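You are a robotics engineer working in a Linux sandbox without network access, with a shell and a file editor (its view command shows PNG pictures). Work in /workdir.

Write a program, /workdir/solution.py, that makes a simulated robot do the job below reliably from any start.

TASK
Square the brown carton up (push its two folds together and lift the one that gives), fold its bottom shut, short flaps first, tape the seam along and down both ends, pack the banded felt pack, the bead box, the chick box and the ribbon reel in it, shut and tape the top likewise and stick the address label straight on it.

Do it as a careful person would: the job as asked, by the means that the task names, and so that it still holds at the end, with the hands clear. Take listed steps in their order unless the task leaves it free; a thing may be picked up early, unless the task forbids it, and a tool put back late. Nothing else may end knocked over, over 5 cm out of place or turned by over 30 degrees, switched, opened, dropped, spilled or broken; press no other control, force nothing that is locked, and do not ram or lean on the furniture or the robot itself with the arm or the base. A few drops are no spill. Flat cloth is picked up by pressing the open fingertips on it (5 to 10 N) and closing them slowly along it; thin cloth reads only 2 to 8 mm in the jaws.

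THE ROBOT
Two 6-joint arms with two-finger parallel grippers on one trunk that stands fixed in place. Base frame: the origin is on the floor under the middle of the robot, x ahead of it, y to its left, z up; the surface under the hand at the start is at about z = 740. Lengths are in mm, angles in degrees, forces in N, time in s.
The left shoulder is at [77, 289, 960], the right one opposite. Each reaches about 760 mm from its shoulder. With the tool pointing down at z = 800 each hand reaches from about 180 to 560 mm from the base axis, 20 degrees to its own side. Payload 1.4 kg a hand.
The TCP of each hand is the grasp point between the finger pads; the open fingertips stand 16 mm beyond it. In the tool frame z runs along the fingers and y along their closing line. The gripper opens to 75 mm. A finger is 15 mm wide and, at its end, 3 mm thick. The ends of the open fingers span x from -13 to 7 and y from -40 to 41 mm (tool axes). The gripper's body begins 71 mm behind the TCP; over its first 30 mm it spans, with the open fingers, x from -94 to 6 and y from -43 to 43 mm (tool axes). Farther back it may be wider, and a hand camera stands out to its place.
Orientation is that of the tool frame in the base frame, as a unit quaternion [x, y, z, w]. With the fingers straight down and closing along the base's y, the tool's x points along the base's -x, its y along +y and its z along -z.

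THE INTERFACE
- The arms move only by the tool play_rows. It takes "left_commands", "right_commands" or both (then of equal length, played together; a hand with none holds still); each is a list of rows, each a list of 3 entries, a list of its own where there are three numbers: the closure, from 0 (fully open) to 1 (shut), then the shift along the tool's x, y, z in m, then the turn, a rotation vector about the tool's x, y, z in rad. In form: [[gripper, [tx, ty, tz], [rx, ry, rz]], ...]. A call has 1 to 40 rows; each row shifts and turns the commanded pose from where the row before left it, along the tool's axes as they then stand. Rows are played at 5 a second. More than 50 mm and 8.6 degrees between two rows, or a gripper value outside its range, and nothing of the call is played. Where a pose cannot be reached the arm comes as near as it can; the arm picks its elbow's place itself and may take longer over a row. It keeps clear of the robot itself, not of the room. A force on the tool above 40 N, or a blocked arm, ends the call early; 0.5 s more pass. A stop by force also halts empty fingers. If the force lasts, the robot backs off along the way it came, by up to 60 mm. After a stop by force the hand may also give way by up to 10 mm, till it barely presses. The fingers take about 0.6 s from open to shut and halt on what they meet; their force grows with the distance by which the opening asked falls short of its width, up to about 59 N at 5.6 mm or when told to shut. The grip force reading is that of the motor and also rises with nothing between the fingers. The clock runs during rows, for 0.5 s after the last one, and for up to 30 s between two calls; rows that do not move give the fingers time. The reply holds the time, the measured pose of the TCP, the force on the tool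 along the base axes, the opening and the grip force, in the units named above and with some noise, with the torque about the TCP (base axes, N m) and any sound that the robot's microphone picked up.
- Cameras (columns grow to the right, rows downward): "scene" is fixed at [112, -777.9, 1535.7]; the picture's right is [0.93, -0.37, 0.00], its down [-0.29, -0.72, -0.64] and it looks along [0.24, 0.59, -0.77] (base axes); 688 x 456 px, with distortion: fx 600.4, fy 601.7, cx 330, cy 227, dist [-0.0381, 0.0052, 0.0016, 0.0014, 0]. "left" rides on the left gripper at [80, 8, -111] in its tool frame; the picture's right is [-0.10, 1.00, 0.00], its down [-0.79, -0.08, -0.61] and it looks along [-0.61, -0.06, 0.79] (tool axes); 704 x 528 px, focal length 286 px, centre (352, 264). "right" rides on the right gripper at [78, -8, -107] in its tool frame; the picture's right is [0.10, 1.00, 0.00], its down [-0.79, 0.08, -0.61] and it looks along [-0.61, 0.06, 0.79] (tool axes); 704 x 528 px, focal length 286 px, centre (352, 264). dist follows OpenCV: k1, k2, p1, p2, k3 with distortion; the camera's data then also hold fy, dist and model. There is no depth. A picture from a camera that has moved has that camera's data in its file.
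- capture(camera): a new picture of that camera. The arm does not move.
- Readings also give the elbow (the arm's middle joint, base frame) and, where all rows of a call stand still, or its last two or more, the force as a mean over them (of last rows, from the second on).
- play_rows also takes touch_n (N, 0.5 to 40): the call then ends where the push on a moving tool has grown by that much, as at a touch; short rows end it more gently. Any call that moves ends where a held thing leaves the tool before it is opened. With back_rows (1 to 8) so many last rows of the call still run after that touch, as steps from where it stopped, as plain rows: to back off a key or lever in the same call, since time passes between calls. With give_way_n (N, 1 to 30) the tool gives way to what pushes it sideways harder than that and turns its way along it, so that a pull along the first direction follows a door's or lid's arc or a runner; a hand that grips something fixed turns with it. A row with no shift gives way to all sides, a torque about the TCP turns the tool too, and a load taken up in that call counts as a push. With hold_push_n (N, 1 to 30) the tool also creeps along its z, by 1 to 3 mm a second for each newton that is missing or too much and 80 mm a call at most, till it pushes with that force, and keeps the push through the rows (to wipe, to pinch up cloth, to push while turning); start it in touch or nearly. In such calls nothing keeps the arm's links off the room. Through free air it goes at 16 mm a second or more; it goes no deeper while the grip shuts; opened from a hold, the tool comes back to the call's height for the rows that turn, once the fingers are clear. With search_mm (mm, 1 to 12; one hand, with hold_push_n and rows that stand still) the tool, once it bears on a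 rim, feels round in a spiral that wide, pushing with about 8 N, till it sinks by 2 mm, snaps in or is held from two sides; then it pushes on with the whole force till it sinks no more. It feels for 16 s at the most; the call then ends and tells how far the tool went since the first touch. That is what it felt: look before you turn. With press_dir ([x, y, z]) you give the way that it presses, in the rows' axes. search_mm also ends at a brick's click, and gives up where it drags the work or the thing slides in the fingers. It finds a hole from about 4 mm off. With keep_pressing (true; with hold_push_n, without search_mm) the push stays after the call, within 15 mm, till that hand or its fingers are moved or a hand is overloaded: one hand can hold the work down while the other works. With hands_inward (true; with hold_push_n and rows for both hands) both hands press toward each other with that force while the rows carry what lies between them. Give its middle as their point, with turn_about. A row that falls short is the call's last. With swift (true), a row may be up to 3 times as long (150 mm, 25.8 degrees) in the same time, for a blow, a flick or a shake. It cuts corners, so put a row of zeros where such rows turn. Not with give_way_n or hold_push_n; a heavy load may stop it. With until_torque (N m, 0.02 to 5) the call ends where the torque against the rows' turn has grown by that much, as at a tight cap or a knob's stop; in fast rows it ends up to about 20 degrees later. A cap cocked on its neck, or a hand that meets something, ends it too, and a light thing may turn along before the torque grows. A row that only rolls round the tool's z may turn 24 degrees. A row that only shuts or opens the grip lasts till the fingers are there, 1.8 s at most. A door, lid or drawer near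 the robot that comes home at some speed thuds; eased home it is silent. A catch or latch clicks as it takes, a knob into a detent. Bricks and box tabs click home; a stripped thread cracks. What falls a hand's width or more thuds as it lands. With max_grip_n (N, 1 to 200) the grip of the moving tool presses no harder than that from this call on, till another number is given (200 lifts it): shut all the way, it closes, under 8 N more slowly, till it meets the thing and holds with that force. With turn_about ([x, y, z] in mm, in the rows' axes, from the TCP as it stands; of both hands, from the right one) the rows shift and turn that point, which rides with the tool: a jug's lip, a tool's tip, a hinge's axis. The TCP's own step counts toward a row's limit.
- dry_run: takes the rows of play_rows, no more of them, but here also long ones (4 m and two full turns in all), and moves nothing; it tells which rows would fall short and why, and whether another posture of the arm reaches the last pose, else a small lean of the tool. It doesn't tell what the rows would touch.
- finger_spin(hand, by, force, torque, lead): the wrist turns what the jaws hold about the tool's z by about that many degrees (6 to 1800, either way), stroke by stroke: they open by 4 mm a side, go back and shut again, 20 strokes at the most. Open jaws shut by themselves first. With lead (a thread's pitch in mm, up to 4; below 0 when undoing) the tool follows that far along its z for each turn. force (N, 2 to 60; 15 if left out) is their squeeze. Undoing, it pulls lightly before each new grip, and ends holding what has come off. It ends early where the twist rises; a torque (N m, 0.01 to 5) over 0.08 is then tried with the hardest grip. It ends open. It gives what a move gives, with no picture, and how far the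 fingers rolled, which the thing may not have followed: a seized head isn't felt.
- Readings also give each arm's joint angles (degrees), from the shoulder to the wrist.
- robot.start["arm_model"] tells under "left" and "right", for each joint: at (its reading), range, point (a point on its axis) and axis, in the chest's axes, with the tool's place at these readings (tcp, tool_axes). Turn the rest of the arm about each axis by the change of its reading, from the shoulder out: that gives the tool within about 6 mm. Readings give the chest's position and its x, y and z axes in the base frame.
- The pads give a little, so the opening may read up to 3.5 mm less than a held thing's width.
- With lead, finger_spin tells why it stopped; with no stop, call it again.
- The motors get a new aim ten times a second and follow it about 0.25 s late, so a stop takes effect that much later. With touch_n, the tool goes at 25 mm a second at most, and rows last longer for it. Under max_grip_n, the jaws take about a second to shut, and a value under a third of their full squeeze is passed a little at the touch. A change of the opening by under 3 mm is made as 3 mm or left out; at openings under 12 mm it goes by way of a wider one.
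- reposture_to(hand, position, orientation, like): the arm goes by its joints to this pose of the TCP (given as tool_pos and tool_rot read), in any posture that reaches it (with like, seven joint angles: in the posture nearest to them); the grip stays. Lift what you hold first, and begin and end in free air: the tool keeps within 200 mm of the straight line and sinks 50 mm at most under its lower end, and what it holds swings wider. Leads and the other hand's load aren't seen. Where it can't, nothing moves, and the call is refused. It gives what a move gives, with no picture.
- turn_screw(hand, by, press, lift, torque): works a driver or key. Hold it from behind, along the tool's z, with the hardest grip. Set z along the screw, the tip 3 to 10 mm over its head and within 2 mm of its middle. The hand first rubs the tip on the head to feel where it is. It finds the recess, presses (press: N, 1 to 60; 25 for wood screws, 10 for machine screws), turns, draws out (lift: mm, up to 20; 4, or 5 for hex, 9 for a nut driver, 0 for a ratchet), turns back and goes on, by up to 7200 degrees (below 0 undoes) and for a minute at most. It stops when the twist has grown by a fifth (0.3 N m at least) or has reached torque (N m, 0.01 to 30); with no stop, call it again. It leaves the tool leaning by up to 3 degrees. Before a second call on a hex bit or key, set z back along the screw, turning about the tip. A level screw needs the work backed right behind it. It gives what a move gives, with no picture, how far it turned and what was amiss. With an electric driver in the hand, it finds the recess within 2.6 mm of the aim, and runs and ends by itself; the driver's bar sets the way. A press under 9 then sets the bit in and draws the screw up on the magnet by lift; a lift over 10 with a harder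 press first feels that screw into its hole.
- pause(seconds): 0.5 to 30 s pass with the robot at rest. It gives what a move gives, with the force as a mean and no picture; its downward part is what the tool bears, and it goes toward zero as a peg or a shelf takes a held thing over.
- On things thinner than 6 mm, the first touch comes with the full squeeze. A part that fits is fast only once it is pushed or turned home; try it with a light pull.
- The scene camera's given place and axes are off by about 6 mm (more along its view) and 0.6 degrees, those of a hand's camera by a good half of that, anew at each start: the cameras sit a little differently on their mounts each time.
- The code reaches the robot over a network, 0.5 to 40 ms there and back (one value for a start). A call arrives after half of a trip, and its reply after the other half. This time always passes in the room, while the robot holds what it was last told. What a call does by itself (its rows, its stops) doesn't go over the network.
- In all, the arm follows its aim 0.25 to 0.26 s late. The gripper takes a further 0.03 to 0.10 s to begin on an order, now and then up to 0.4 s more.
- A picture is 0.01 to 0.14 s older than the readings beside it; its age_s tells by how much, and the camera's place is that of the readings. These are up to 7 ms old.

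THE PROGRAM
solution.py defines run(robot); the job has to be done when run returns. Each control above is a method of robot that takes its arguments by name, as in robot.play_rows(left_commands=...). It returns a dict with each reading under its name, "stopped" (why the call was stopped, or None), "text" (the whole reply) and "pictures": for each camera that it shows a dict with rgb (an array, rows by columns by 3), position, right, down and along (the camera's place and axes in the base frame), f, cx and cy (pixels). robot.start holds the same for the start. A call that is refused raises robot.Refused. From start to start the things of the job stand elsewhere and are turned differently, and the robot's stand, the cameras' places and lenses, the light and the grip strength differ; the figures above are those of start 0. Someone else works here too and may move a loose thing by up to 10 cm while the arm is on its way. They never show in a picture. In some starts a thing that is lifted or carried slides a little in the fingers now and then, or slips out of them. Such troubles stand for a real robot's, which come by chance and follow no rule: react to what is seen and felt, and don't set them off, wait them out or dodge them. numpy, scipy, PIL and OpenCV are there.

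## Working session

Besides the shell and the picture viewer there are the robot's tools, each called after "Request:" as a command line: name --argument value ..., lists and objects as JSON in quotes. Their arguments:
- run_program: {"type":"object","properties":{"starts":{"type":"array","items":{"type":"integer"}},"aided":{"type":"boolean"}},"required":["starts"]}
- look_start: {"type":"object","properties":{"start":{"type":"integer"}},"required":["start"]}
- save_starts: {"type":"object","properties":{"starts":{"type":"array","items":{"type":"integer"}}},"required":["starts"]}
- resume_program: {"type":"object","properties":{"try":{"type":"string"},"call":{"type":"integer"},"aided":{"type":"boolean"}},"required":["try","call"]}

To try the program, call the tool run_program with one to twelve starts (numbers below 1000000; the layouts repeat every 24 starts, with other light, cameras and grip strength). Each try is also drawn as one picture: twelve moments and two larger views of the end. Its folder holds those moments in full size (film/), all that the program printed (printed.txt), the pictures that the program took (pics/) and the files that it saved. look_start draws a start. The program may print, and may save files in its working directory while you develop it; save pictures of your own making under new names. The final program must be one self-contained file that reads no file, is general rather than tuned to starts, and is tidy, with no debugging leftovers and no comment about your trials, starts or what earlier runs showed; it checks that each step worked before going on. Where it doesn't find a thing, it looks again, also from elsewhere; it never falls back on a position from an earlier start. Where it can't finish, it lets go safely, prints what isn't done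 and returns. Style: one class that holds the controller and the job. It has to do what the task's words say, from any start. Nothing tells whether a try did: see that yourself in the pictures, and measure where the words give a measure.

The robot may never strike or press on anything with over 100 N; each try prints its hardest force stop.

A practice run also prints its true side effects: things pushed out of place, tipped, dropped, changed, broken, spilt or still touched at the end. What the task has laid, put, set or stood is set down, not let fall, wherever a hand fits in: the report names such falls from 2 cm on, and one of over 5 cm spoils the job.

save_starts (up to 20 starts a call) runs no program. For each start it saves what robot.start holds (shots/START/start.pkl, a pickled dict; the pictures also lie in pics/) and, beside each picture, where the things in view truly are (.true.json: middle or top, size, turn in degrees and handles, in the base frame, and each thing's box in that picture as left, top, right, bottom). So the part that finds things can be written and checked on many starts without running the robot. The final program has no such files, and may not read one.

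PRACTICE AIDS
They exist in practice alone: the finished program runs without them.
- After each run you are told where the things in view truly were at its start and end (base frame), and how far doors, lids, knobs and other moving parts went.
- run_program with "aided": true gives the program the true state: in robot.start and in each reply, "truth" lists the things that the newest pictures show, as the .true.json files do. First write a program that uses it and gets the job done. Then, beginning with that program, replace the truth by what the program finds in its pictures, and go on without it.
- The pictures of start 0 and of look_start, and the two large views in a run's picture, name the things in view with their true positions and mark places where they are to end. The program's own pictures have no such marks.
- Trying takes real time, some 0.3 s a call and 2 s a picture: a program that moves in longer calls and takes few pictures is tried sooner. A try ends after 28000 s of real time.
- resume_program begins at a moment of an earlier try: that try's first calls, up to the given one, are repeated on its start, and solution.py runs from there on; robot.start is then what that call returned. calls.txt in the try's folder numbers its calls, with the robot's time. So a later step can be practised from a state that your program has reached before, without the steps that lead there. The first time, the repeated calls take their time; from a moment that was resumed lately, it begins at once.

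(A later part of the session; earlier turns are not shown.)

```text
truly, parts that move: brown carton back bottom flap turns from 90 (shut) to 0 (open) degrees: 0 at the start, 0 to 0 on the way, 0 at the end; brown carton back wall turns from 90 (shut) to 0 (open) degrees: 178 at the start, 178 to 178 on the way, 178 at the end; brown carton front bottom flap turns from 90 (shut) to 0 (open) degrees: 0 at the start, 0 to 0 on the way, 0 at the end; brown carton left bottom flap turns from 90 (shut) to 0 (open) degrees: 0 at the start, 0 to 0 on the way, 0 at the end; brown carton back top flap turns from 90 (shut) to 0 (open) degrees: 0 at the start, 0 to 0 on the way, 0 at the end; brown carton left wall turns from 90 (shut) to 0 (open) degrees: 2 at the start, 2 to 2 on the way, 2 at the end; brown carton front top flap turns from 90 (shut) to 0 (open) degrees: 0 at the start, 0 to 0 on the way, 0 at the end; brown carton left top flap turns from 90 (shut) to 0 (open) degrees: 0 at the start, 0 to 0 on the way, 0 at the end

start 4: the program ran to its end; ended at 54 s after 39 calls; force stops 0; side effects: none; picture: runs/084_start4/film.png
truly, at the start (base frame, mm): brown carton middle [422.0, -153.0, 742.0], turned -99.0 degrees; banded felt pack middle [489.0, 286.0, 753.0], turned -27.0 degrees; brown carton inside top [380.0, -147.0, 818.0], turned -99.0 degrees; bead box middle [314.0, 62.0, 754.0], turned 156.0 degrees; chick box middle [478.0, 135.0, 757.0], turned -107.0 degrees; ribbon reel middle [326.0, 317.0, 752.0], turned -111.0 degrees; address label middle [611.0, 87.0, 815.0], turned -117.0 degrees; brown carton left bottom flap middle [346.0, -106.0, 748.0], turned to 0.0 degrees (shut 90.0, open 0.0); brown carton front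 bottom flap middle [337.0, -140.0, 742.0], turned to 0.0 degrees (shut 90.0, open 0.0); brown carton left wall middle [428.0, -119.0, 748.0], turned to 2.0 degrees (shut 90.0, open 0.0); brown carton back bottom flap middle [313.0, -288.0, 751.0], turned to 0.0 degrees (shut 90.0, open 0.0); brown carton left top flap middle [509.0, -132.0, 748.0], turned to 0.0 degrees (shut 90.0, open 0.0); brown carton back wall middle [398.0, -301.0, 751.0], turned to 178.0 degrees (shut 90.0, open 0.0); brown carton right bottom flap middle [311.0, -323.0, 744.0], turned to -0.0 degrees (shut 90.0, open 0.0); brown carton front top flap middle [507.0, -167.0, 742.0], turned to 0.0 degrees (shut 90.0, open 0.0); brown carton right wall middle [393.0, -336.0, 744.0], turned to 2.0 degrees (shut 90.0, open 0.0)
truly, at the end (base frame, mm): brown carton middle [422.0, -153.0, 742.0], turned -99.0 degrees; banded felt pack middle [489.0, 286.0, 753.0], turned -27.0 degrees; brown carton inside top [380.0, -147.0, 818.0], turned -99.0 degrees; bead box middle [314.0, 62.0, 754.0], turned 156.0 degrees; chick box middle [478.0, 135.0, 757.0], turned -107.0 degrees; ribbon reel middle [326.0, 317.0, 752.0], turned -111.0 degrees; address label middle [611.0, 87.0, 815.0], turned -117.0 degrees; brown carton left bottom flap middle [346.0, -106.0, 748.0], turned to 0.0 degrees (shut 90.0, open 0.0); brown carton front bottom flap middle [337.0, -140.0, 742.0], turned to 0.0 degrees (shut 90.0, open 0.0); brown carton left wall middle [428.0, -119.0, 748.0], turned to 2.0 degrees (shut 90.0, open 0.0); brown carton right bottom flap middle [311.0, -323.0, 744.0], turned to -0.0 degrees (shut 90.0, open 0.0); brown carton right wall middle [393.0, -336.0, 744.0], turned to 2.0 degrees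 (shut 90.0, open 0.0); brown carton back bottom flap middle [313.0, -288.0, 751.0], turned to 0.0 degrees (shut 90.0, open 0.0); brown carton back wall middle [398.0, -301.0, 751.0], turned to 178.0 degrees (shut 90.0, open 0.0); brown carton left top flap middle [509.0, -132.0, 748.0], turned to 0.0 degrees (shut 90.0, open 0.0); brown carton right top flap middle [474.0, -349.0, 744.0], turned to -0.0 degrees (shut 90.0, open 0.0)
truly, parts that move: brown carton left bottom flap turns from 90 (shut) to 0 (open) degrees: 0 at the start, 0 to 0 on the way, 0 at the end; brown carton front bottom flap turns from 90 (shut) to 0 (open) degrees: 0 at the start, 0 to 0 on the way, 0 at the end; brown carton left wall turns from 90 (shut) to 0 (open) degrees: 2 at the start, 2 to 2 on the way, 2 at the end; brown carton back bottom flap turns from 90 (shut) to 0 (open) degrees: 0 at the start, 0 to 0 on the way, 0 at the end; brown carton left top flap turns from 90 (shut) to 0 (open) degrees: 0 at the start, 0 to 0 on the way, 0 at the end; brown carton back wall turns from 90 (shut) to 0 (open) degrees: 178 at the start, 178 to 178 on the way, 178 at the end; brown carton right bottom flap turns from 90 (shut) to 0 (open) degrees: -0 at the start, -0 to -0 on the way, -0 at the end; brown carton front top flap turns from 90 (shut) to 0 (open) degrees: 0 at the start, 0 to 0 on the way, 0 at the end

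start 5: the program ran to its end; ended at 54 s after 39 calls; force stops 0; side effects: none; picture: runs/084_start5/film.png
truly, at the start (base frame, mm): brown carton middle [468.0, -168.0, 742.0], turned -33.0 degrees; banded felt pack middle [499.0, 71.0, 753.0], turned 109.0 degrees; brown carton inside top [445.0, -203.0, 818.0], turned -33.0 degrees; bead box middle [498.0, 181.0, 754.0], turned -4.0 degrees; chick box middle [647.0, -27.0, 757.0], turned 117.0 degrees; ribbon reel middle [402.0, 99.0, 752.0], turned 102.0 degrees; address label middle [651.0, 220.0, 815.0], turned -90.0 degrees; brown carton left bottom flap middle [394.0, -218.0, 748.0], turned to 0.0 degrees (shut 90.0, open 0.0); brown carton left wall middle [438.0, -149.0, 748.0], turned to 2.0 degrees (shut 90.0, open 0.0); brown carton front bottom flap middle [421.0, -241.0, 742.0], turned to 0.0 degrees (shut 90.0, open 0.0); brown carton left top flap middle [483.0, -79.0, 748.0], turned to 0.0 degrees (shut 90.0, open 0.0); brown carton front top flap middle [514.0, -95.0, 742.0], turned to 0.0 degrees (shut 90.0, open 0.0); brown carton back bottom flap middle [548.0, -321.0, 751.0], turned to 0.0 degrees (shut 90.0, open 0.0); brown carton back wall middle [594.0, -249.0, 751.0], turned to 178.0 degrees (shut 90.0, open 0.0); brown carton right bottom flap middle [579.0, -337.0, 744.0], turned to -0.0 degrees (shut 90.0, open 0.0); brown carton back top flap middle [641.0, -176.0, 751.0], turned to 0.0 degrees (shut 90.0, open 0.0)
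truly, at the end (base frame, mm): brown carton middle [468.0, -168.0, 742.0], turned -33.0 degrees; banded felt pack middle [499.0, 71.0, 753.0], turned 109.0 degrees; brown carton inside top [445.0, -203.0, 818.0], turned -33.0 degrees; bead box middle [498.0, 181.0, 754.0], turned -4.0 degrees; chick box middle [647.0, -27.0, 757.0], turned 117.0 degrees; ribbon reel middle [402.0, 99.0, 752.0], turned 102.0 degrees; address label middle [651.0, 220.0, 815.0], turned -90.0 degrees; brown carton left top flap middle [483.0, -79.0, 748.0], turned to 0.0 degrees (shut 90.0, open 0.0); brown carton left wall middle [438.0, -149.0, 748.0], turned to 2.0 degrees (shut 90.0, open 0.0); brown carton front top flap middle [514.0, -95.0, 742.0], turned to 0.0 degrees (shut 90.0, open 0.0); brown carton left bottom flap middle [394.0, -218.0, 748.0], turned to 0.0 degrees (shut 90.0, open 0.0); brown carton front bottom flap middle [421.0, -241.0, 742.0], turned to 0.0 degrees (shut 90.0, open 0.0); red tape gun middle [533.0, -502.0, 769.0], turned -18.0 degrees; brown carton back bottom flap middle [548.0, -321.0, 751.0], turned to 0.0 degrees (shut 90.0, open 0.0); brown carton right bottom flap middle [579.0, -337.0, 744.0], turned to -0.0 degrees (shut 90.0, open 0.0); brown carton back wall middle [594.0, -249.0, 751.0], turned to 178.0 degrees (shut 90.0, open 0.0)
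truly, parts that move: brown carton left bottom flap turns from 90 (shut) to 0 (open) degrees: 0 at the start, 0 to 0 on the way, 0 at the end; brown carton left wall turns from 90 (shut) to 0 (open) degrees: 2 at the start, 2 to 2 on the way, 2 at the end; brown carton front bottom flap turns from 90 (shut) to 0 (open) degrees: 0 at the start, 0 to 0 on the way, 0 at the end; brown carton left top flap turns from 90 (shut) to 0 (open) degrees: 0 at the start, 0 to 0 on the way, 0 at the end; brown carton front top flap turns from 90 (shut) to 0 (open) degrees: 0 at the start, 0 to 0 on the way, 0 at the end; brown carton back bottom flap turns from 90 (shut) to 0 (open) degrees: 0 at the start, 0 to 0 on the way, 0 at the end; brown carton back wall turns from 90 (shut) to 0 (open) degrees: 178 at the start, 178 to 178 on the way, 178 at the end; brown carton right bottom flap turns from 90 (shut) to 0 (open) degrees: -0 at the start, -0 to -0 on the way, -0 at the end

start 6: the program ran to its end; ended at 55 s after 39 calls; force stops 0; side effects: none; picture: runs/084_start6/film.png
truly, at the start (base frame, mm): brown carton middle [526.0, -149.0, 742.0], turned -84.0 degrees; banded felt pack middle [492.0, 219.0, 753.0], turned -100.0 degrees; brown carton inside top [484.0, -154.0, 818.0], turned -84.0 degrees; bead box middle [328.0, 162.0, 754.0], turned 57.0 degrees; chick box middle [436.0, 37.0, 757.0], turned -113.0 degrees; ribbon reel middle [327.0, 1.0, 752.0], turned -147.0 degrees; address label middle [613.0, 117.0, 815.0], turned -108.0 degrees; brown carton left bottom flap middle [440.0, -123.0, 748.0], turned to 0.0 degrees (shut 90.0, open 0.0); brown carton front bottom flap middle [440.0, -159.0, 742.0], turned to 0.0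 degrees (shut 90.0, open 0.0); brown carton left wall middle [522.0, -114.0, 748.0], turned to 2.0 degrees (shut 90.0, open 0.0); brown carton back bottom flap middle [456.0, -308.0, 751.0], turned to 0.0 degrees (shut 90.0, open 0.0); brown carton right bottom flap middle [464.0, -342.0, 744.0], turned to -0.0 degrees (shut 90.0, open 0.0); brown carton back wall middle [542.0, -298.0, 751.0], turned to 178.0 degrees (shut 90.0, open 0.0); brown carton left top flap middle [604.0, -105.0, 748.0], turned to 0.0 degrees (shut 90.0, open 0.0); brown carton front top flap middle [611.0, -140.0, 742.0], turned to 0.0 degrees (shut 90.0, open 0.0); brown carton right wall middle [546.0, -333.0, 744.0], turned to 2.0 degrees (shut 90.0, open 0.0)
truly, at the end (base frame, mm): brown carton middle [526.0, -149.0, 742.0], turned -84.0 degrees; brown carton inside top [484.0, -154.0, 818.0], turned -84.0 degrees; bead box middle [328.0, 162.0, 754.0], turned 57.0 degrees; chick box middle [436.0, 37.0, 757.0], turned -113.0 degrees; ribbon reel middle [327.0, 1.0, 752.0], turned -147.0 degrees; address label middle [613.0, 117.0, 815.0], turned -108.0 degrees; brown carton left bottom flap middle [440.0, -123.0, 748.0], turned to 0.0 degrees (shut 90.0, open 0.0); brown carton front bottom flap middle [440.0, -159.0, 742.0], turned to 0.0 degrees (shut 90.0, open 0.0); brown carton back bottom flap middle [456.0, -308.0, 751.0], turned to 0.0 degrees (shut 90.0, open 0.0); brown carton right bottom flap middle [464.0, -342.0, 744.0], turned to -0.0 degrees (shut 90.0, open 0.0); brown carton left wall middle [522.0, -114.0, 748.0], turned to 2.0 degrees (shut 90.0, open 0.0); brown carton right wall middle [546.0, -333.0, 744.0], turned to 2.0 degrees (shut 90.0, open 0.0);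 brown carton back wall middle [542.0, -298.0, 751.0], turned to 178.0 degrees (shut 90.0, open 0.0); label feeder middle [638.0, 109.0, 777.0], turned -108.0 degrees; red tape gun middle [546.0, -550.0, 769.0], turned -7.0 degrees; brown carton left top flap middle [604.0, -105.0, 748.0], turned to 0.0 degrees (shut 90.0, open 0.0)
truly, parts that move: brown carton left bottom flap turns from 90 (shut) to 0 (open) degrees: 0 at the start, 0 to 0 on the way, 0 at the end; brown carton front bottom flap turns from 90 (shut) to 0 (open) degrees: 0 at the start, 0 to 0 on the way, 0 at the end; brown carton left wall turns from 90 (shut) to 0 (open) degrees: 2 at the start, 2 to 2 on the way, 2 at the end; brown carton back bottom flap turns from 90 (shut) to 0 (open) degrees: 0 at the start, 0 to 0 on the way, 0 at the end; brown carton right bottom flap turns from 90 (shut) to 0 (open) degrees: -0 at the start, -0 to -0 on the way, -0 at the end; brown carton back wall turns from 90 (shut) to 0 (open) degrees: 178 at the start, 178 to 178 on the way, 178 at the end; brown carton left top flap turns from 90 (shut) to 0 (open) degrees: 0 at the start, 0 to 0 on the way, 0 at the end; brown carton front top flap turns from 90 (shut) to 0 (open) degrees: 0 at the start, 0 to 0 on the way, 0 at the end

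start 8: the program ran to its end; ended at 54 s after 39 calls; force stops 0; side effects: none; picture: runs/084_start8/film.png
truly, at the start (base frame, mm): banded felt pack middle [285.0, 208.0, 753.0], turned 165.0 degrees; brown carton inside top [351.0, -241.0, 818.0], turned -116.0 degrees; bead box middle [245.0, 56.0, 754.0], turned -61.0 degrees; chick box middle [441.0, 57.0, 757.0], turned -123.0 degrees; ribbon reel middle [299.0, -43.0, 752.0], turned 27.0 degrees; address label middle [562.0, 138.0, 815.0], turned -115.0 degrees; brown carton left bottom flap middle [331.0, -192.0, 748.0], turned to 0.0 degrees (shut 90.0, open 0.0); brown carton front bottom flap middle [312.0, -222.0, 742.0], turned to 0.0 degrees (shut 90.0, open 0.0); brown carton left wall middle [405.0, -229.0, 748.0], turned to 2.0 degrees (shut 90.0, open 0.0); brown carton back bottom flap middle [245.0, -356.0, 751.0], turned to 0.0 degrees (shut 90.0, open 0.0); brown carton back wall middle [322.0, -394.0, 751.0], turned to 178.0 degrees (shut 90.0, open 0.0); brown carton right bottom flap middle [233.0, -389.0, 744.0], turned to -0.0 degrees (shut 90.0, open 0.0); brown carton left top flap middle [479.0, -265.0, 748.0], turned to 0.0 degrees (shut 90.0, open 0.0); brown carton front top flap middle [466.0, -299.0, 742.0], turned to 0.0 degrees (shut 90.0, open 0.0); brown carton right wall middle [307.0, -426.0, 744.0], turned to 2.0 degrees (shut 90.0, open 0.0); brown carton back top flap middle [400.0, -433.0, 751.0], turned to 0.0 degrees (shut 90.0, open 0.0)
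truly, at the end (base frame, mm): brown carton middle [389.0, -260.0, 742.0], turned -116.0 degrees; banded felt pack middle [285.0, 208.0, 753.0], turned 165.0 degrees; brown carton inside top [351.0, -241.0, 818.0], turned -116.0 degrees; bead box middle [245.0, 56.0, 754.0], turned -61.0 degrees; chick box middle [441.0, 57.0, 757.0], turned -123.0 degrees; ribbon reel middle [299.0, -43.0, 752.0], turned 27.0 degrees; address label middle [562.0, 138.0, 815.0], turned -115.0 degrees; brown carton back wall middle [322.0, -394.0, 751.0], turned to 178.0 degrees (shut 90.0, open 0.0); brown carton back top flap middle [400.0, -433.0, 751.0], turned to 0.0 degrees (shut 90.0, open 0.0); brown carton right wall middle [307.0, -426.0, 744.0], turned to 2.0 degrees (shut 90.0, open 0.0); brown carton right top flap middle [380.0, -462.0, 744.0], turned to -0.0 degrees (shut 90.0, open 0.0); brown carton back bottom flap middle [245.0, -356.0, 751.0], turned to 0.0 degrees (shut 90.0, open 0.0); brown carton left bottom flap middle [331.0, -192.0, 748.0], turned to 0.0 degrees (shut 90.0, open 0.0); brown carton right bottom flap middle [233.0, -389.0, 744.0], turned to -0.0 degrees (shut 90.0, open 0.0); brown carton front top flap middle [466.0, -299.0, 742.0], turned to 0.0 degrees (shut 90.0, open 0.0); brown carton front bottom flap middle [312.0, -222.0, 742.0], turned to 0.0 degrees (shut 90.0, open 0.0)
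truly, parts that move: brown carton left bottom flap turns from 90 (shut) to 0 (open) degrees: 0 at the start, 0 to 0 on the way, 0 at the end; brown carton front bottom flap turns from 90 (shut) to 0 (open) degrees: 0 at the start, 0 to 0 on the way, 0 at the end; brown carton left wall turns from 90 (shut) to 0 (open) degrees: 2 at the start, 2 to 2 on the way, 2 at the end; brown carton back bottom flap turns from 90 (shut) to 0 (open) degrees: 0 at the start, 0 to 0 on the way, 0 at the end; brown carton back wall turns from 90 (shut) to 0 (open) degrees: 178 at the start, 178 to 178 on the way, 178 at the end; brown carton right bottom flap turns from 90 (shut) to 0 (open) degrees: -0 at the start, -0 to -0 on the way, -0 at the end; brown carton left top flap turns from 90 (shut) to 0 (open) degrees: 0 at the start, 0 to 0 on the way, 0 at the end; brown carton front top flap turns from 90 (shut) to 0 (open) degrees: 0 at the start, 0 to 0 on the way, 0 at the end

start 9: the program ran to its end; ended at 55 s after 39 calls; force stops 0; side effects: none; picture: runs/084_start9/film.png
truly, at the start (base frame, mm): brown carton middle [424.0, -142.0, 742.0], turned -112.0 degrees; banded felt pack middle [430.0, 159.0, 753.0], turned 39.0 degrees; brown carton inside top [385.0, -127.0, 818.0], turned -112.0 degrees; bead box middle [307.0, 66.0, 754.0], turned 129.0 degrees; chick box middle [303.0, 190.0, 757.0], turned 21.0 degrees; ribbon reel middle [516.0, 45.0, 752.0], turned 161.0 degrees; address label middle [556.0, 169.0, 815.0], turned -101.0 degrees; brown carton front bottom flap middle [344.0, -110.0, 742.0], turned to 0.0 degrees (shut 90.0, open 0.0); brown carton left bottom flap middle [361.0, -79.0, 748.0], turned to 0.0 degrees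 (shut 90.0, open 0.0); brown carton left wall middle [437.0, -110.0, 748.0], turned to 2.0 degrees (shut 90.0, open 0.0); brown carton back bottom flap middle [288.0, -249.0, 751.0], turned to 0.0 degrees (shut 90.0, open 0.0); brown carton back wall middle [368.0, -282.0, 751.0], turned to 178.0 degrees (shut 90.0, open 0.0); brown carton right bottom flap middle [279.0, -283.0, 744.0], turned to -0.0 degrees (shut 90.0, open 0.0); brown carton left top flap middle [514.0, -141.0, 748.0], turned to 0.0 degrees (shut 90.0, open 0.0); brown carton right wall middle [355.0, -314.0, 744.0], turned to 2.0 degrees (shut 90.0, open 0.0); brown carton front top flap middle [504.0, -175.0, 742.0], turned to 0.0 degrees (shut 90.0, open 0.0)
truly, at the end (base frame, mm): brown carton middle [424.0, -142.0, 742.0], turned -112.0 degrees; banded felt pack middle [430.0, 159.0, 753.0], turned 39.0 degrees; brown carton inside top [385.0, -127.0, 818.0], turned -112.0 degrees; bead box middle [307.0, 66.0, 754.0], turned 129.0 degrees; chick box middle [303.0, 190.0, 757.0], turned 21.0 degrees; ribbon reel middle [516.0, 45.0, 752.0], turned 161.0 degrees; address label middle [556.0, 169.0, 815.0], turned -101.0 degrees; brown carton left bottom flap middle [361.0, -79.0, 748.0], turned to 0.0 degrees (shut 90.0, open 0.0); brown carton front bottom flap middle [344.0, -110.0, 742.0], turned to 0.0 degrees (shut 90.0, open 0.0); brown carton left wall middle [437.0, -110.0, 748.0], turned to 2.0 degrees (shut 90.0, open 0.0); brown carton right wall middle [355.0, -314.0, 744.0], turned to 2.0 degrees (shut 90.0, open 0.0); brown carton back wall middle [368.0, -282.0, 751.0], turned to 178.0 degrees (shut 90.0, open 0.0); brown carton right top flap middle [432.0, -345.0, 744.0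], turned to -0.0 degrees (shut 90.0, open 0.0); brown carton back top flap middle [448.0, -314.0, 751.0], turned to 0.0 degrees (shut 90.0, open 0.0); brown carton right bottom flap middle [279.0, -283.0, 744.0], turned to -0.0 degrees (shut 90.0, open 0.0); brown carton back bottom flap middle [288.0, -249.0, 751.0], turned to 0.0 degrees (shut 90.0, open 0.0)
truly, parts that move: brown carton front bottom flap turns from 90 (shut) to 0 (open) degrees: 0 at the start, 0 to 0 on the way, 0 at the end; brown carton left bottom flap turns from 90 (shut) to 0 (open) degrees: 0 at the start, 0 to 0 on the way, 0 at the end; brown carton left wall turns from 90 (shut) to 0 (open) degrees: 2 at the start, 2 to 2 on the way, 2 at the end; brown carton back bottom flap turns from 90 (shut) to 0 (open) degrees: 0 at the start, 0 to 0 on the way, 0 at the end; brown carton back wall turns from 90 (shut) to 0 (open) degrees: 178 at the start, 178 to 178 on the way, 178 at the end; brown carton right bottom flap turns from 90 (shut) to 0 (open) degrees: -0 at the start, -0 to -0 on the way, -0 at the end; brown carton left top flap turns from 90 (shut) to 0 (open) degrees: 0 at the start, 0 to 0 on the way, 0 at the end; brown carton right wall turns from 90 (shut) to 0 (open) degrees: 2 at the start, 2 to 2 on the way, 2 at the end

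start 10: the program ran to its end; ended at 56 s after 39 calls; force stops 0; side effects: none; picture: runs/084_start10/film.png
truly, at the start (base frame, mm): brown carton middle [374.0, -277.0, 742.0], turned -98.0 degrees; banded felt pack middle [258.0, 103.0, 753.0], turned -178.0 degrees; brown carton inside top [333.0, -271.0, 818.0], turned -98.0 degrees; bead box middle [517.0, -132.0, 754.0], turned 26.0 degrees; chick box middle [393.0, -88.0, 757.0], turned -112.0 degrees; ribbon reel middle [366.0, 30.0, 752.0], turned -42.0 degrees; address label middle [488.0, 5.0, 815.0], turned -90.0 degrees; brown carton left bottom flap middle [297.0, -231.0, 748.0], turned to 0.0 degrees (shut 90.0, open 0.0); brown carton front bottom flap middle [289.0, -265.0, 742.0], turned to 0.0 degrees (shut 90.0, open 0.0); brown carton left wall middle [379.0, -242.0, 748.0], turned to 2.0 degrees (shut 90.0, open 0.0); brown carton back bottom flap middle [269.0, -414.0, 751.0], turned to 0.0 degrees (shut 90.0, open 0.0); brown carton back wall middle [354.0, -425.0, 751.0], turned to 178.0 degrees (shut 90.0, open 0.0); label feeder middle [514.0, 5.0, 777.0], turned -90.0 degrees; brown carton left top flap middle [461.0, -253.0, 748.0], turned to 0.0 degrees (shut 90.0, open 0.0); brown carton front top flap middle [460.0, -288.0, 742.0], turned to 0.0 degrees (shut 90.0, open 0.0); brown carton right bottom flap middle [268.0, -449.0, 744.0], turned to -0.0 degrees (shut 90.0, open 0.0)
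truly, at the end (base frame, mm): brown carton middle [374.0, -277.0, 742.0], turned -98.0 degrees; banded felt pack middle [258.0, 103.0, 753.0], turned -178.0 degrees; brown carton inside top [333.0, -271.0, 818.0], turned -98.0 degrees; bead box middle [517.0, -132.0, 754.0], turned 26.0 degrees; chick box middle [393.0, -88.0, 757.0], turned -112.0 degrees; ribbon reel middle [366.0, 30.0, 752.0], turned -42.0 degrees; address label middle [488.0, 5.0, 815.0], turned -90.0 degrees; label feeder middle [514.0, 5.0, 777.0], turned -90.0 degrees; brown carton back wall middle [354.0, -425.0, 751.0], turned to 178.0 degrees (shut 90.0, open 0.0); brown carton back bottom flap middle [269.0, -414.0, 751.0], turned to 0.0 degrees (shut 90.0, open 0.0); brown carton right wall middle [350.0, -460.0, 744.0], turned to 2.0 degrees (shut 90.0, open 0.0); brown carton back top flap middle [440.0, -437.0, 751.0], turned to 0.0 degrees (shut 90.0, open 0.0); brown carton right bottom flap middle [268.0, -449.0, 744.0], turned to -0.0 degrees (shut 90.0, open 0.0); brown carton right top flap middle [431.0, -471.0, 744.0], turned to -0.0 degrees (shut 90.0, open 0.0); brown carton front bottom flap middle [289.0, -265.0, 742.0], turned to 0.0 degrees (shut 90.0, open 0.0); brown carton left wall middle [379.0, -242.0, 748.0], turned to 2.0 degrees (shut 90.0, open 0.0)
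truly, parts that move: brown carton left bottom flap turns from 90 (shut) to 0 (open) degrees: 0 at the start, 0 to 0 on the way, 0 at the end; brown carton front bottom flap turns from 90 (shut) to 0 (open) degrees: 0 at the start, 0 to 0 on the way, 0 at the end; brown carton left wall turns from 90 (shut) to 0 (open) degrees: 2 at the start, 2 to 2 on the way, 2 at the end; brown carton back bottom flap turns from 90 (shut) to 0 (open) degrees: 0 at the start, 0 to 0 on the way, 0 at the end; brown carton back wall turns from 90 (shut) to 0 (open) degrees: 178 at the start, 178 to 178 on the way, 178 at the end; brown carton left top flap turns from 90 (shut) to 0 (open) degrees: 0 at the start, 0 to 0 on the way, 0 at the end; brown carton front top flap turns from 90 (shut) to 0 (open) degrees: 0 at the start, 0 to 0 on the way, 0 at the end; brown carton right bottom flap turns from 90 (shut) to 0 (open) degrees: -0 at the start, -0 to -0 on the way, -0 at the end

start 11: the program ran to its end; ended at 54 s after 39 calls; force stops 0; side effects: none; picture: runs/084_start11/film.png
truly, at the start (base frame, mm): brown carton middle [440.0, -248.0, 742.0], turned -7.0 degrees; banded felt pack middle [520.0, 158.0, 753.0], turned -119.0 degrees; brown carton inside top [435.0, -290.0, 818.0], turned -7.0 degrees; bead box middle [511.0, 28.0, 754.0], turned -23.0 degrees; chick box middle [663.0, -40.0, 757.0], turned 34.0 degrees; ribbon reel middle [353.0, 76.0, 752.0], turned -89.0 degrees; address label middle [654.0, 144.0, 815.0], turned -93.0 degrees; brown carton left wall middle [405.0, -244.0, 748.0], turned to 2.0 degrees (shut 90.0, open 0.0); brown carton left bottom flap middle [396.0, -326.0, 748.0], turned to 0.0 degrees (shut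 90.0, open 0.0); brown carton left top flap middle [414.0, -162.0, 748.0], turned to 0.0 degrees (shut 90.0, open 0.0); brown carton front bottom flap middle [430.0, -334.0, 742.0], turned to 0.0 degrees (shut 90.0, open 0.0); brown carton front top flap middle [450.0, -162.0, 742.0], turned to 0.0 degrees (shut 90.0, open 0.0); brown carton back wall middle [589.0, -265.0, 751.0], turned to 178.0 degrees (shut 90.0, open 0.0); brown carton back bottom flap middle [579.0, -351.0, 751.0], turned to 0.0 degrees (shut 90.0, open 0.0); brown carton back top flap middle [599.0, -179.0, 751.0], turned to 0.0 degrees (shut 90.0, open 0.0); brown carton right top flap middle [633.0, -187.0, 744.0], turned to -0.0 degrees (shut 90.0, open 0.0)
truly, at the end (base frame, mm): brown carton middle [440.0, -248.0, 742.0], turned -7.0 degrees; banded felt pack middle [520.0, 158.0, 753.0], turned -119.0 degrees; brown carton inside top [435.0, -290.0, 818.0], turned -7.0 degrees; bead box middle [511.0, 28.0, 754.0], turned -23.0 degrees; chick box middle [663.0, -40.0, 757.0], turned 34.0 degrees; ribbon reel middle [353.0, 76.0, 752.0], turned -89.0 degrees; address label middle [654.0, 144.0, 815.0], turned -93.0 degrees; brown carton left top flap middle [414.0, -162.0, 748.0], turned to 0.0 degrees (shut 90.0, open 0.0); brown carton left bottom flap middle [396.0, -326.0, 748.0], turned to 0.0 degrees (shut 90.0, open 0.0); brown carton front top flap middle [450.0, -162.0, 742.0], turned to 0.0 degrees (shut 90.0, open 0.0); brown carton front bottom flap middle [430.0, -334.0, 742.0], turned to 0.0 degrees (shut 90.0, open 0.0); brown carton left wall middle [405.0, -244.0, 748.0], turned to 2.0 degrees (shut 90.0, open 0.0); red tape gun middle [570.0, -484.0, 769.0], turned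 7.0 degrees; brown carton back bottom flap middle [579.0, -351.0, 751.0], turned to 0.0 degrees (shut 90.0, open 0.0); label feeder middle [680.0, 143.0, 777.0], turned -93.0 degrees; brown carton back wall middle [589.0, -265.0, 751.0], turned to 178.0 degrees (shut 90.0, open 0.0)
truly, parts that move: brown carton left wall turns from 90 (shut) to 0 (open) degrees: 2 at the start, 2 to 2 on the way, 2 at the end; brown carton left bottom flap turns from 90 (shut) to 0 (open) degrees: 0 at the start, 0 to 0 on the way, 0 at the end; brown carton left top flap turns from 90 (shut) to 0 (open) degrees: 0 at the start, 0 to 0 on the way, 0 at the end; brown carton front bottom flap turns from 90 (shut) to 0 (open) degrees: 0 at the start, 0 to 0 on the way, 0 at the end; brown carton front top flap turns from 90 (shut) to 0 (open) degrees: 0 at the start, 0 to 0 on the way, 0 at the end; brown carton back wall turns from 90 (shut) to 0 (open) degrees: 178 at the start, 178 to 178 on the way, 178 at the end; brown carton back bottom flap turns from 90 (shut) to 0 (open) degrees: 0 at the start, 0 to 0 on the way, 0 at the end; brown carton back top flap turns from 90 (shut) to 0 (open) degrees: 0 at the start, 0 to 0 on the way, 0 at the end

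start 12: the program ran to its end; ended at 56 s after 39 calls; force stops 0; side effects: none; picture: runs/084_start12/film.png
truly, at the start (base frame, mm): brown carton middle [434.0, -232.0, 742.0], turned -99.0 degrees; banded felt pack middle [359.0, 135.0, 753.0], turned -78.0 degrees; brown carton inside top [393.0, -225.0, 818.0], turned -99.0 degrees; bead box middle [245.0, -118.0, 754.0], turned 112.0 degrees; chick box middle [207.0, 32.0, 757.0], turned 64.0 degrees; ribbon reel middle [374.0, -50.0, 752.0], turned 134.0 degrees; address label middle [467.0, 25.0, 815.0], turned -89.0 degrees; brown carton back bottom flap middle [325.0, -366.0, 751.0], turned to 0.0 degrees (shut 90.0, open 0.0); brown carton front bottom flap middle [349.0, -218.0, 742.0], turned to 0.0 degrees (shut 90.0, open 0.0); brown carton left bottom flap middle [358.0, -184.0, 748.0], turned to 0.0 degrees (shut 90.0, open 0.0); brown carton right bottom flap middle [323.0, -401.0, 744.0], turned to -0.0 degrees (shut 90.0, open 0.0); brown carton back wall middle [410.0, -380.0, 751.0], turned to 178.0 degrees (shut 90.0, open 0.0); label feeder middle [493.0, 25.0, 777.0], turned -89.0 degrees; brown carton left wall middle [440.0, -197.0, 748.0], turned to 2.0 degrees (shut 90.0, open 0.0); brown carton right wall middle [405.0, -414.0, 744.0], turned to 2.0 degrees (shut 90.0, open 0.0); brown carton back top flap middle [495.0, -393.0, 751.0], turned to 0.0 degrees (shut 90.0, open 0.0)
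truly, at the end (base frame, mm): brown carton middle [434.0, -232.0, 742.0], turned -99.0 degrees; banded felt pack middle [359.0, 135.0, 753.0], turned -78.0 degrees; brown carton inside top [393.0, -225.0, 818.0], turned -99.0 degrees; bead box middle [245.0, -118.0, 754.0], turned 112.0 degrees; chick box middle [207.0, 32.0, 757.0], turned 64.0 degrees; ribbon reel middle [374.0, -50.0, 752.0], turned 134.0 degrees; address label middle [467.0, 25.0, 815.0], turned -89.0 degrees; label feeder middle [493.0, 25.0, 777.0], turned -89.0 degrees; brown carton back bottom flap middle [325.0, -366.0, 751.0], turned to 0.0 degrees (shut 90.0, open 0.0); brown carton right bottom flap middle [323.0, -401.0, 744.0], turned to -0.0 degrees (shut 90.0, open 0.0); brown carton back wall middle [410.0, -380.0, 751.0], turned to 178.0 degrees (shut 90.0, open 0.0); brown carton right wall middle [405.0, -414.0, 744.0], turned to 2.0 degrees (shut 90.0, open 0.0); brown carton left bottom flap middle [358.0, -184.0, 748.0], turned to 0.0 degrees (shut 90.0, open 0.0); brown carton back top flap middle [495.0, -393.0, 751.0], turned to 0.0 degrees (shut 90.0, open 0.0); brown carton right top flap middle [486.0, -427.0, 744.0], turned to -0.0 degrees (shut 90.0, open 0.0); brown carton front bottom flap middle [349.0, -218.0, 742.0], turned to 0.0 degrees (shut 90.0, open 0.0)
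truly, parts that move: brown carton back bottom flap turns from 90 (shut) to 0 (open) degrees: 0 at the start, 0 to 0 on the way, 0 at the end; brown carton front bottom flap turns from 90 (shut) to 0 (open) degrees: 0 at the start, 0 to 0 on the way, 0 at the end; brown carton left bottom flap turns from 90 (shut) to 0 (open) degrees: 0 at the start, 0 to 0 on the way, 0 at the end; brown carton right bottom flap turns from 90 (shut) to 0 (open) degrees: -0 at the start, -0 to -0 on the way, -0 at the end; brown carton back wall turns from 90 (shut) to 0 (open) degrees: 178 at the start, 178 to 178 on the way, 178 at the end; brown carton left wall turns from 90 (shut) to 0 (open) degrees: 2 at the start, 2 to 2 on the way, 2 at the end; brown carton right wall turns from 90 (shut) to 0 (open) degrees: 2 at the start, 2 to 2 on the way, 2 at the end; brown carton back top flap turns from 90 (shut) to 0 (open) degrees: 0 at the start, 0 to 0 on the way, 0 at the end
```

```bash
cd /workdir
cat > /tmp/t2.py <<'E'
import sys; sys.path.insert(0,'/workdir')
from per import *
def tips(V):
    v=V[0]; im=np.percentile([w.rgb.mean(2) for w in V],75,axis=0); p,R=forward(v.hand,v.q)[:2]; out=[];ims=[]
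    for s in(-1,1):
        tip=A(1,39.5*s,15); u=v.pixels(p+R@np.array([tip,tip-A(2,-s,10)]),np.zeros(15)); d=unit(u[0]-u[1])
        px=u[0]+np.stack(np.meshgrid(*[np.arange(-20,20,.25)]*2),-1); w=v.sample(im,px); lo,hi=np.percentile(w,(4,70))
        n,lab=cv2.connectedComponents(np.uint8(w<(lo+hi)/2)); m=lab==np.bincount(lab[-1][lab[-1]>0]).argmax()
        P=px[m]; t=P@d; e=P[t>t.max()-2].mean(0); out.append(e)
        I=np.uint8(np.clip(w*200,0,255)); I=cv2.cvtColor(I,cv2.COLOR_GRAY2BGR); cv2.circle(I,tuple(np.int32((e-px[0,0])*4).tolist()),2,(0,0,255),-1); ims.append(I)
    r=v.rays(np.array(out))@v.mount[1].T; return v.mount[0]+r*((15-v.mount[0][2])/r[:,2:]),ims
I=[];All=[]
for d in sorted(glob.glob('/workdir/runs/08[34]_*')):
    g,V,P=load(d); 
    for h in SIDE:
        t,ims=tips([v for v in V if v.hand==h]); I+=ims; All.append(t.ravel()); print(d[-7:],h[0],f1(t[:,:2]),f0([v for v in V if v.hand==h][0].mount[0]),end=' | ')
    print()
print(f1(np.mean(All,0)),f1(np.std(All,0))); sheet(I,12)
E
OMP_NUM_THREADS=1 python3 /tmp/t2.py
```

```text
Traceback (most recent call last):
  File "/tmp/t2.py", line 16, in <module>
    t,ims=tips([v for v in V if v.hand==h]); I+=ims; All.append(t.ravel()); print(d[-7:],h[0],f1(t[:,:2]),f0([v for v in V if v.hand==h][0].mount[0]),end=' | ')
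          ~~~~^^^^^^^^^^^^^^^^^^^^^^^^^^^^^
  File "/tmp/t2.py", line 6, in tips
    tip=A(1,39.5*s,15); u=v.pixels(p+R@np.array([tip,tip-A(2,-s,10)]),np.zeros(15)); d=unit(u[0]-u[1])
                                     ~^~~~~~~~~~~~~~~~~~~~~~~~~~~~~~~
ValueError: matmul: Input operand 1 has a mismatch in its core dimension 0, with gufunc signature (n?,k),(k,m?)->(n?,m?) (size 2 is different from 3)
```

View /workdir/v/o.png

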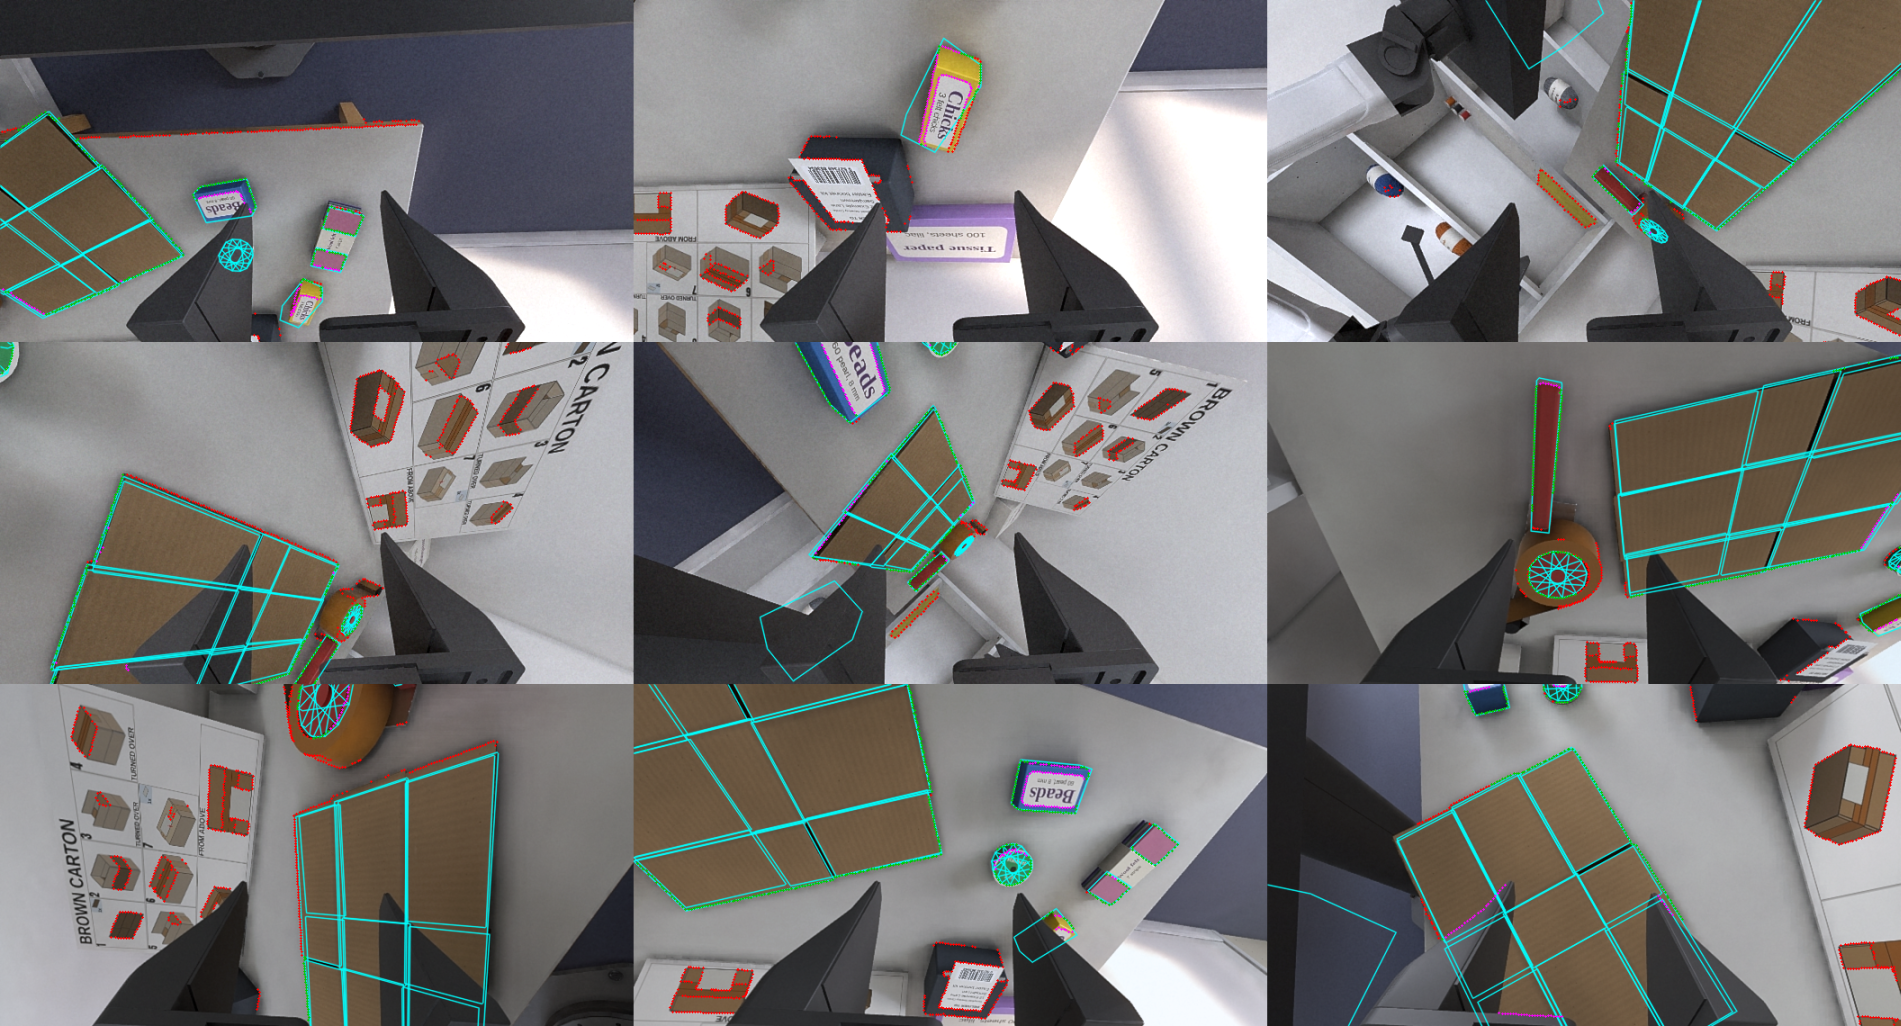

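```bash
cd /workdir; sed -i 's/p+R@np.array(\[tip,tip-A(2,-s,10)\])/p+np.array([tip,tip-A(2,-s,10)])@R.T/; s/sheet(I,12)/sheet(I[:36],12,scale=.7)/' /tmp/t2.py; OMP_NUM_THREADS=1 python3 /tmp/t2.py
```

```text
_start1 l [6.1 -39.5 6.5 39.7] [80 9 -111] | _start1 r [6.9 -40.4 6.8 40.9] [81 -8 -111] | 
_start7 l [11.0 -39.8 11.0 36.8] [80 7 -111] | _start7 r [6.3 -41.0 6.3 39.2] [80 -8 -111] | 
_start0 l [4.2 -39.7 4.2 40.3] [81 9 -112] | _start0 r [3.4 -39.0 3.7 33.0] [78 -8 -108] | 
start10 l [1.2 -37.9 1.7 39.1] [81 8 -111] | start10 r [10.4 -36.9 9.9 42.1] [81 -8 -111] | 
start11 l [7.9 -35.1 7.1 40.0] [80 9 -111] | start11 r [8.3 -38.7 8.5 39.3] [81 -7 -111] | 
start12 l [5.7 -39.9 5.4 39.3] [81 8 -111] | start12 r [4.7 -37.7 3.9 37.4] [81 -8 -111] | 
_start2 l [5.0 -45.3 5.0 33.9] [80 9 -111] | _start2 r [10.8 -37.6 10.7 38.2] [81 -7 -111] | 
_start3 l [4.2 -39.9 4.5 33.9] [81 7 -111] | _start3 r [4.4 -37.4 3.9 41.4] [80 -9 -111] | 
_start4 l [5.3 -37.8 5.3 38.1] [80 7 -111] | _start4 r [11.2 -41.8 7.2 39.7] [80 -7 -111] | 
_start5 l [3.0 -39.9 3.5 38.4] [81 8 -111] | _start5 r [7.6 -40.0 7.7 34.7] [81 -8 -111] | 
_start6 l [6.4 -40.2 5.9 40.0] [81 7 -111] | _start6 r [2.4 -40.9 2.6 37.1] [80 -8 -111] | 
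_start8 l [7.2 -42.3 6.6 36.1] [81 7 -111] | _start8 r [-0.3 -37.4 -0.7 37.6] [79 -9 -111] | 
_start9 l [8.1 -41.4 8.5 38.4] [80 7 -112] | _start9 r [5.2 -35.7 1.3 43.1] [79 -8 -112] | 
[6.0 -39.4 15.0 5.7 38.4 15.0] [2.9 2.1 0.0 2.8 2.5 0.0]
```

View /workdir/v/o.png

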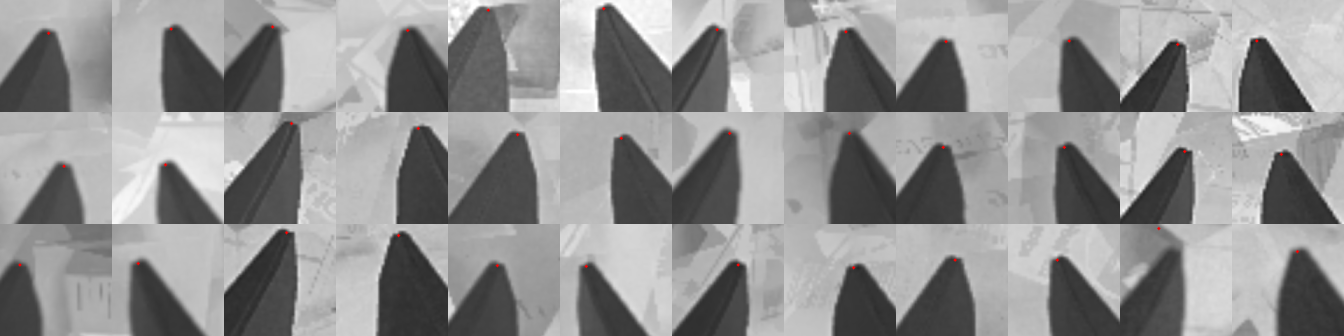

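```bash
cd /workdir; python3 - <<'E'
s=open('/workdir/src/28_sight.py').read()
s=s.replace('''    def hidden(self):''','''    def patches(self, colour):
        """The mask of a colour, with printed fields and other gaps filled in."""
        mask = self.mask(colour)
        for contour in cv2.findContours(cv2.morphologyEx(mask, cv2.MORPH_CLOSE, np.ones((5, 5))), cv2.RETR_EXTERNAL, cv2.CHAIN_APPROX_SIMPLE)[0]:
            cv2.fillConvexPoly(mask, cv2.convexHull(contour), 1)
        return mask

    def hidden(self):''')
s+='''

def fingertip_hint(views):
    """A function that tells how far the open fingertips, as one hand's views show them, lie from where its errors put them."""
    view, found = views[0], []
    position, tool = forward(view.hand, view.q)[:2]
    image = np.percentile([other.value + other.saturation for other in views], 75, axis=0)
    for tip in OPEN_TIPS:
        end, shaft = view.pixels(position + np.array([tip, tip - vec(2, -np.sign(tip[1]), 10)]) @ tool.T, np.zeros(15))
        pixels = end + np.stack(np.meshgrid(*[np.arange(-24, 24, 0.25)] * 2), -1)
        window = view.sample(image, pixels)
        parts = cv2.connectedComponents(np.uint8(window < np.percentile(window, (4, 70)).mean()))[1]
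        finger = pixels[parts == np.bincount(parts[-1])[1:].argmax() + 1]
        reach = finger @ unit(end - shaft)
        found.append(finger[reach > reach.max() - 2].mean(0))

    def hint(errors):
        mount = np.r_[np.zeros(9), errors[view.hand][9:]]
        return (view.pixels(position + OPEN_TIPS @ tool.T, mount) - found).ravel() / 0.8

    return hint
'''
s=s.replace("MAP_STEP = 4.0","OPEN_TIPS = np.array([(6, -39, 15), (6, 39, 15)], float)\nMAP_STEP = 4.0")
open('/workdir/src/28_sight.py','w').write(s)
s=open('/workdir/src/35_look.py').read()
s=s.replace("view.pixels(points, self.error[view.hand]), view.mask(colour)","view.pixels(points, self.error[view.hand]), view.patches(colour)")
open('/workdir/src/35_look.py','w').write(s)
E
cat > /tmp/t1.py <<'E'
import sys; sys.path.insert(0,'/workdir')
from per import *
TURNS={'gun':range(-48,49,8),'feeder':range(-130,-49,10),'ribbon reel':[0]}
def one(d):
    g,V,P=load(d); H=[fingertip_hint([v for v in V if v.hand==h]) for h in SIDE]
    sc,p=g.search(V,'flat carton',range(-180,0,10)); o='%s %.2f'%(d[-7:],sc)
    if (p[2]-P['flat carton'][2]+90)%360>180: p=A(*(p[:2]+150*heading(p[2])[:2]),p[2]+180)
    R=g.fit(V,{'flat carton':rigid_model('flat carton',p)},UNKNOWN,(20,14,10,7,5,3,2,1.5),H); g.calibration0=dict(g.error)
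    M={'flat carton':rigid_model('flat carton',R['flat carton'][0])}
    for n in NAMES:
        if n!='flat carton':
            sc,p=g.search(V,n,TURNS.get(n,range(0,180,15))); M[n]=rigid_model(n,p); o+=' %.2f'%sc
    R=g.fit(V,M,UNKNOWN,(20,14,10,7,5,3,2,1.5,1.5),H)
    ns=[n for n in R if n in P]; a=np.array([[*R[n][0][:2],0] for n in ns]); b=np.array([[*P[n][:2],0] for n in ns])
    Rr=Rotation.align_vectors(b-b.mean(0),a-a.mean(0))[0]; e=Rr.apply(a-a.mean(0))+b.mean(0)-b; dy=Rr.as_rotvec(degrees=True)[2]
    o+=' | '+f0(a.mean(0)[:2]-b.mean(0)[:2])+'%.1f '%dy+' '.join(n[:3]+f0([*(turn(Z,-P[n][2])@x)[:2],0 if 'reel' in n else (R[n][0][2]+dy-P[n][2]+90)%180-90])+'%d'%R[n][1] for n,x in zip(ns,e))+' bz'+f0([g.error[h][8] for h in SIDE])+' tip%.1f'%max(np.abs(h(g.error)).max() for h in H)
    pickle.dump((g.error,R),open(d+'/fit.pk','wb'))
    return o
if __name__=='__main__':
    from multiprocessing import Pool
    for o in Pool(2).map(one,sorted(glob.glob('/workdir/runs/08[34]_*'))): print(o)
E
time OMP_NUM_THREADS=1 python3 /tmp/t1.py
```

```text
_start1 0.80 0.71 0.69 0.82 0.67 0.59 0.84 | [14 20]-1.4 fla[1 -2 0]2538 gun[0 -4 1]504 fee[-1 8 -0]251 fel[0 2 -0]160 bea[2 1 1]209 chi[1 -1 0]145 rib[2 2 0]88 bz[12 7] tip4.2
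_start7 0.78 0.74 0.47 0.78 0.66 0.58 0.84 | [3 1]0.3 fla[-1 -2 -0]1809 gun[1 -4 0]519 fee[-1 7 -0]195 fel[2 -1 -0]248 bea[-1 -1 -1]413 chi[-1 -0 1]243 rib[0 2 0]182 bz[12 10] tip2.2
_start0 0.86 0.78 0.59 0.80 0.84 0.69 0.86 | [3 9]-0.6 fla[0 1 0]2223 gun[-0 -3 0]361 fee[-1 -2 -1]309 fel[-1 -1 -0]276 bea[-0 0 -0]400 chi[1 1 -0]571 rib[1 1 0]61 bz[5 1] tip3.0
start10 0.84 0.71 0.60 0.90 0.58 0.76 0.87 | [-2 11]-1.0 fla[3 1 0]1695 gun[1 3 5]222 fee[2 1 0]350 fel[-3 -1 -2]380 bea[-8 9 45]110 chi[2 3 -0]760 rib[3 2 0]421 bz[3 3] tip3.3
start11 0.64 0.71 0.59 0.79 0.74 0.63 0.89 | [-8 48]-5.2 fla[2 -1 -2]2299 gun[-7 -12 -2]424 fee[-15 -55 -9]13 fel[-8 15 -3]295 bea[13 4 -3]420 chi[6 -13 -2]313 rib[-6 16 0]221 bz[0 11] tip3.2
start12 0.86 0.74 0.57 0.84 0.78 0.88 0.88 | [8 3]1.0 fla[-0 0 -0]2318 gun[-0 -3 2]290 fee[-1 -2 0]417 fel[-1 1 0]281 bea[-0 0 -0]568 chi[-0 1 1]350 rib[-1 -1 0]468 bz[11 0] tip2.8
_start2 0.81 0.70 0.66 0.81 0.64 0.59 0.87 | [24 22]-1.1 fla[1 -2 0]2313 gun[-0 -2 0]408 fee[-0 1 0]163 fel[-0 1 -0]317 bea[-2 -1 1]172 chi[1 -0 1]367 rib[0 1 0]182 bz[5 1] tip4.2
_start3 0.83 0.77 0.58 0.80 0.37 0.59 0.84 | [4 -0]2.0 fla[1 -0 -0]1932 gun[-0 0 3]270 fee[-3 -4 -0]415 fel[3 1 -0]314 bea[9 -10 88]58 chi[1 1 -0]598 rib[2 3 0]292 bz[4 1] tip3.4
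_start4 0.74 0.68 0.57 0.84 0.81 0.67 0.87 | [8 33]-2.4 fla[1 -0 0]2400 gun[0 -5 -0]385 fee[-1 -4 -1]125 fel[1 0 -2]189 bea[0 1 0]522 chi[-1 1 0]330 rib[-2 -0 0]108 bz[10 4] tip2.9
_start5 0.89 0.74 0.68 0.81 0.75 0.63 0.88 | [7 9]-0.0 fla[-2 -2 0]2632 gun[3 1 1]503 fee[-0 9 -0]322 fel[1 2 -0]332 bea[-2 -0 1]236 chi[1 1 0]254 rib[1 2 0]168 bz[10 7] tip2.8
_start6 0.84 0.69 0.56 0.81 0.67 0.59 0.88 | [4 6]-0.5 fla[1 -1 0]2536 gun[2 -2 1]407 fee[1 -3 2]148 fel[-0 1 -1]346 bea[1 1 0]203 chi[-1 1 0]420 rib[-0 -0 0]449 bz[6 4] tip3.0
_start8 0.75 0.75 0.70 0.85 0.86 0.49 0.85 | [-11 3]1.3 fla[-0 2 -0]2073 gun[-1 -5 -0]451 fee[-1 -4 0]182 fel[0 -1 -1]194 bea[-1 -0 -0]386 chi[-2 1 0]257 rib[0 0 0]388 bz[5 0] tip3.0
_start9 0.88 0.70 0.65 0.82 0.72 0.52 0.87 | [-1 6]0.1 fla[1 1 0]2542 gun[-1 -1 0]497 fee[-1 -4 1]237 fel[2 -1 -0]299 bea[-0 0 -1]443 chi[1 1 -1]152 rib[-0 0 0]201 bz[10 5] tip3.0
real	0m40.038s
user	1m13.469s
sys	0m0.808s
```

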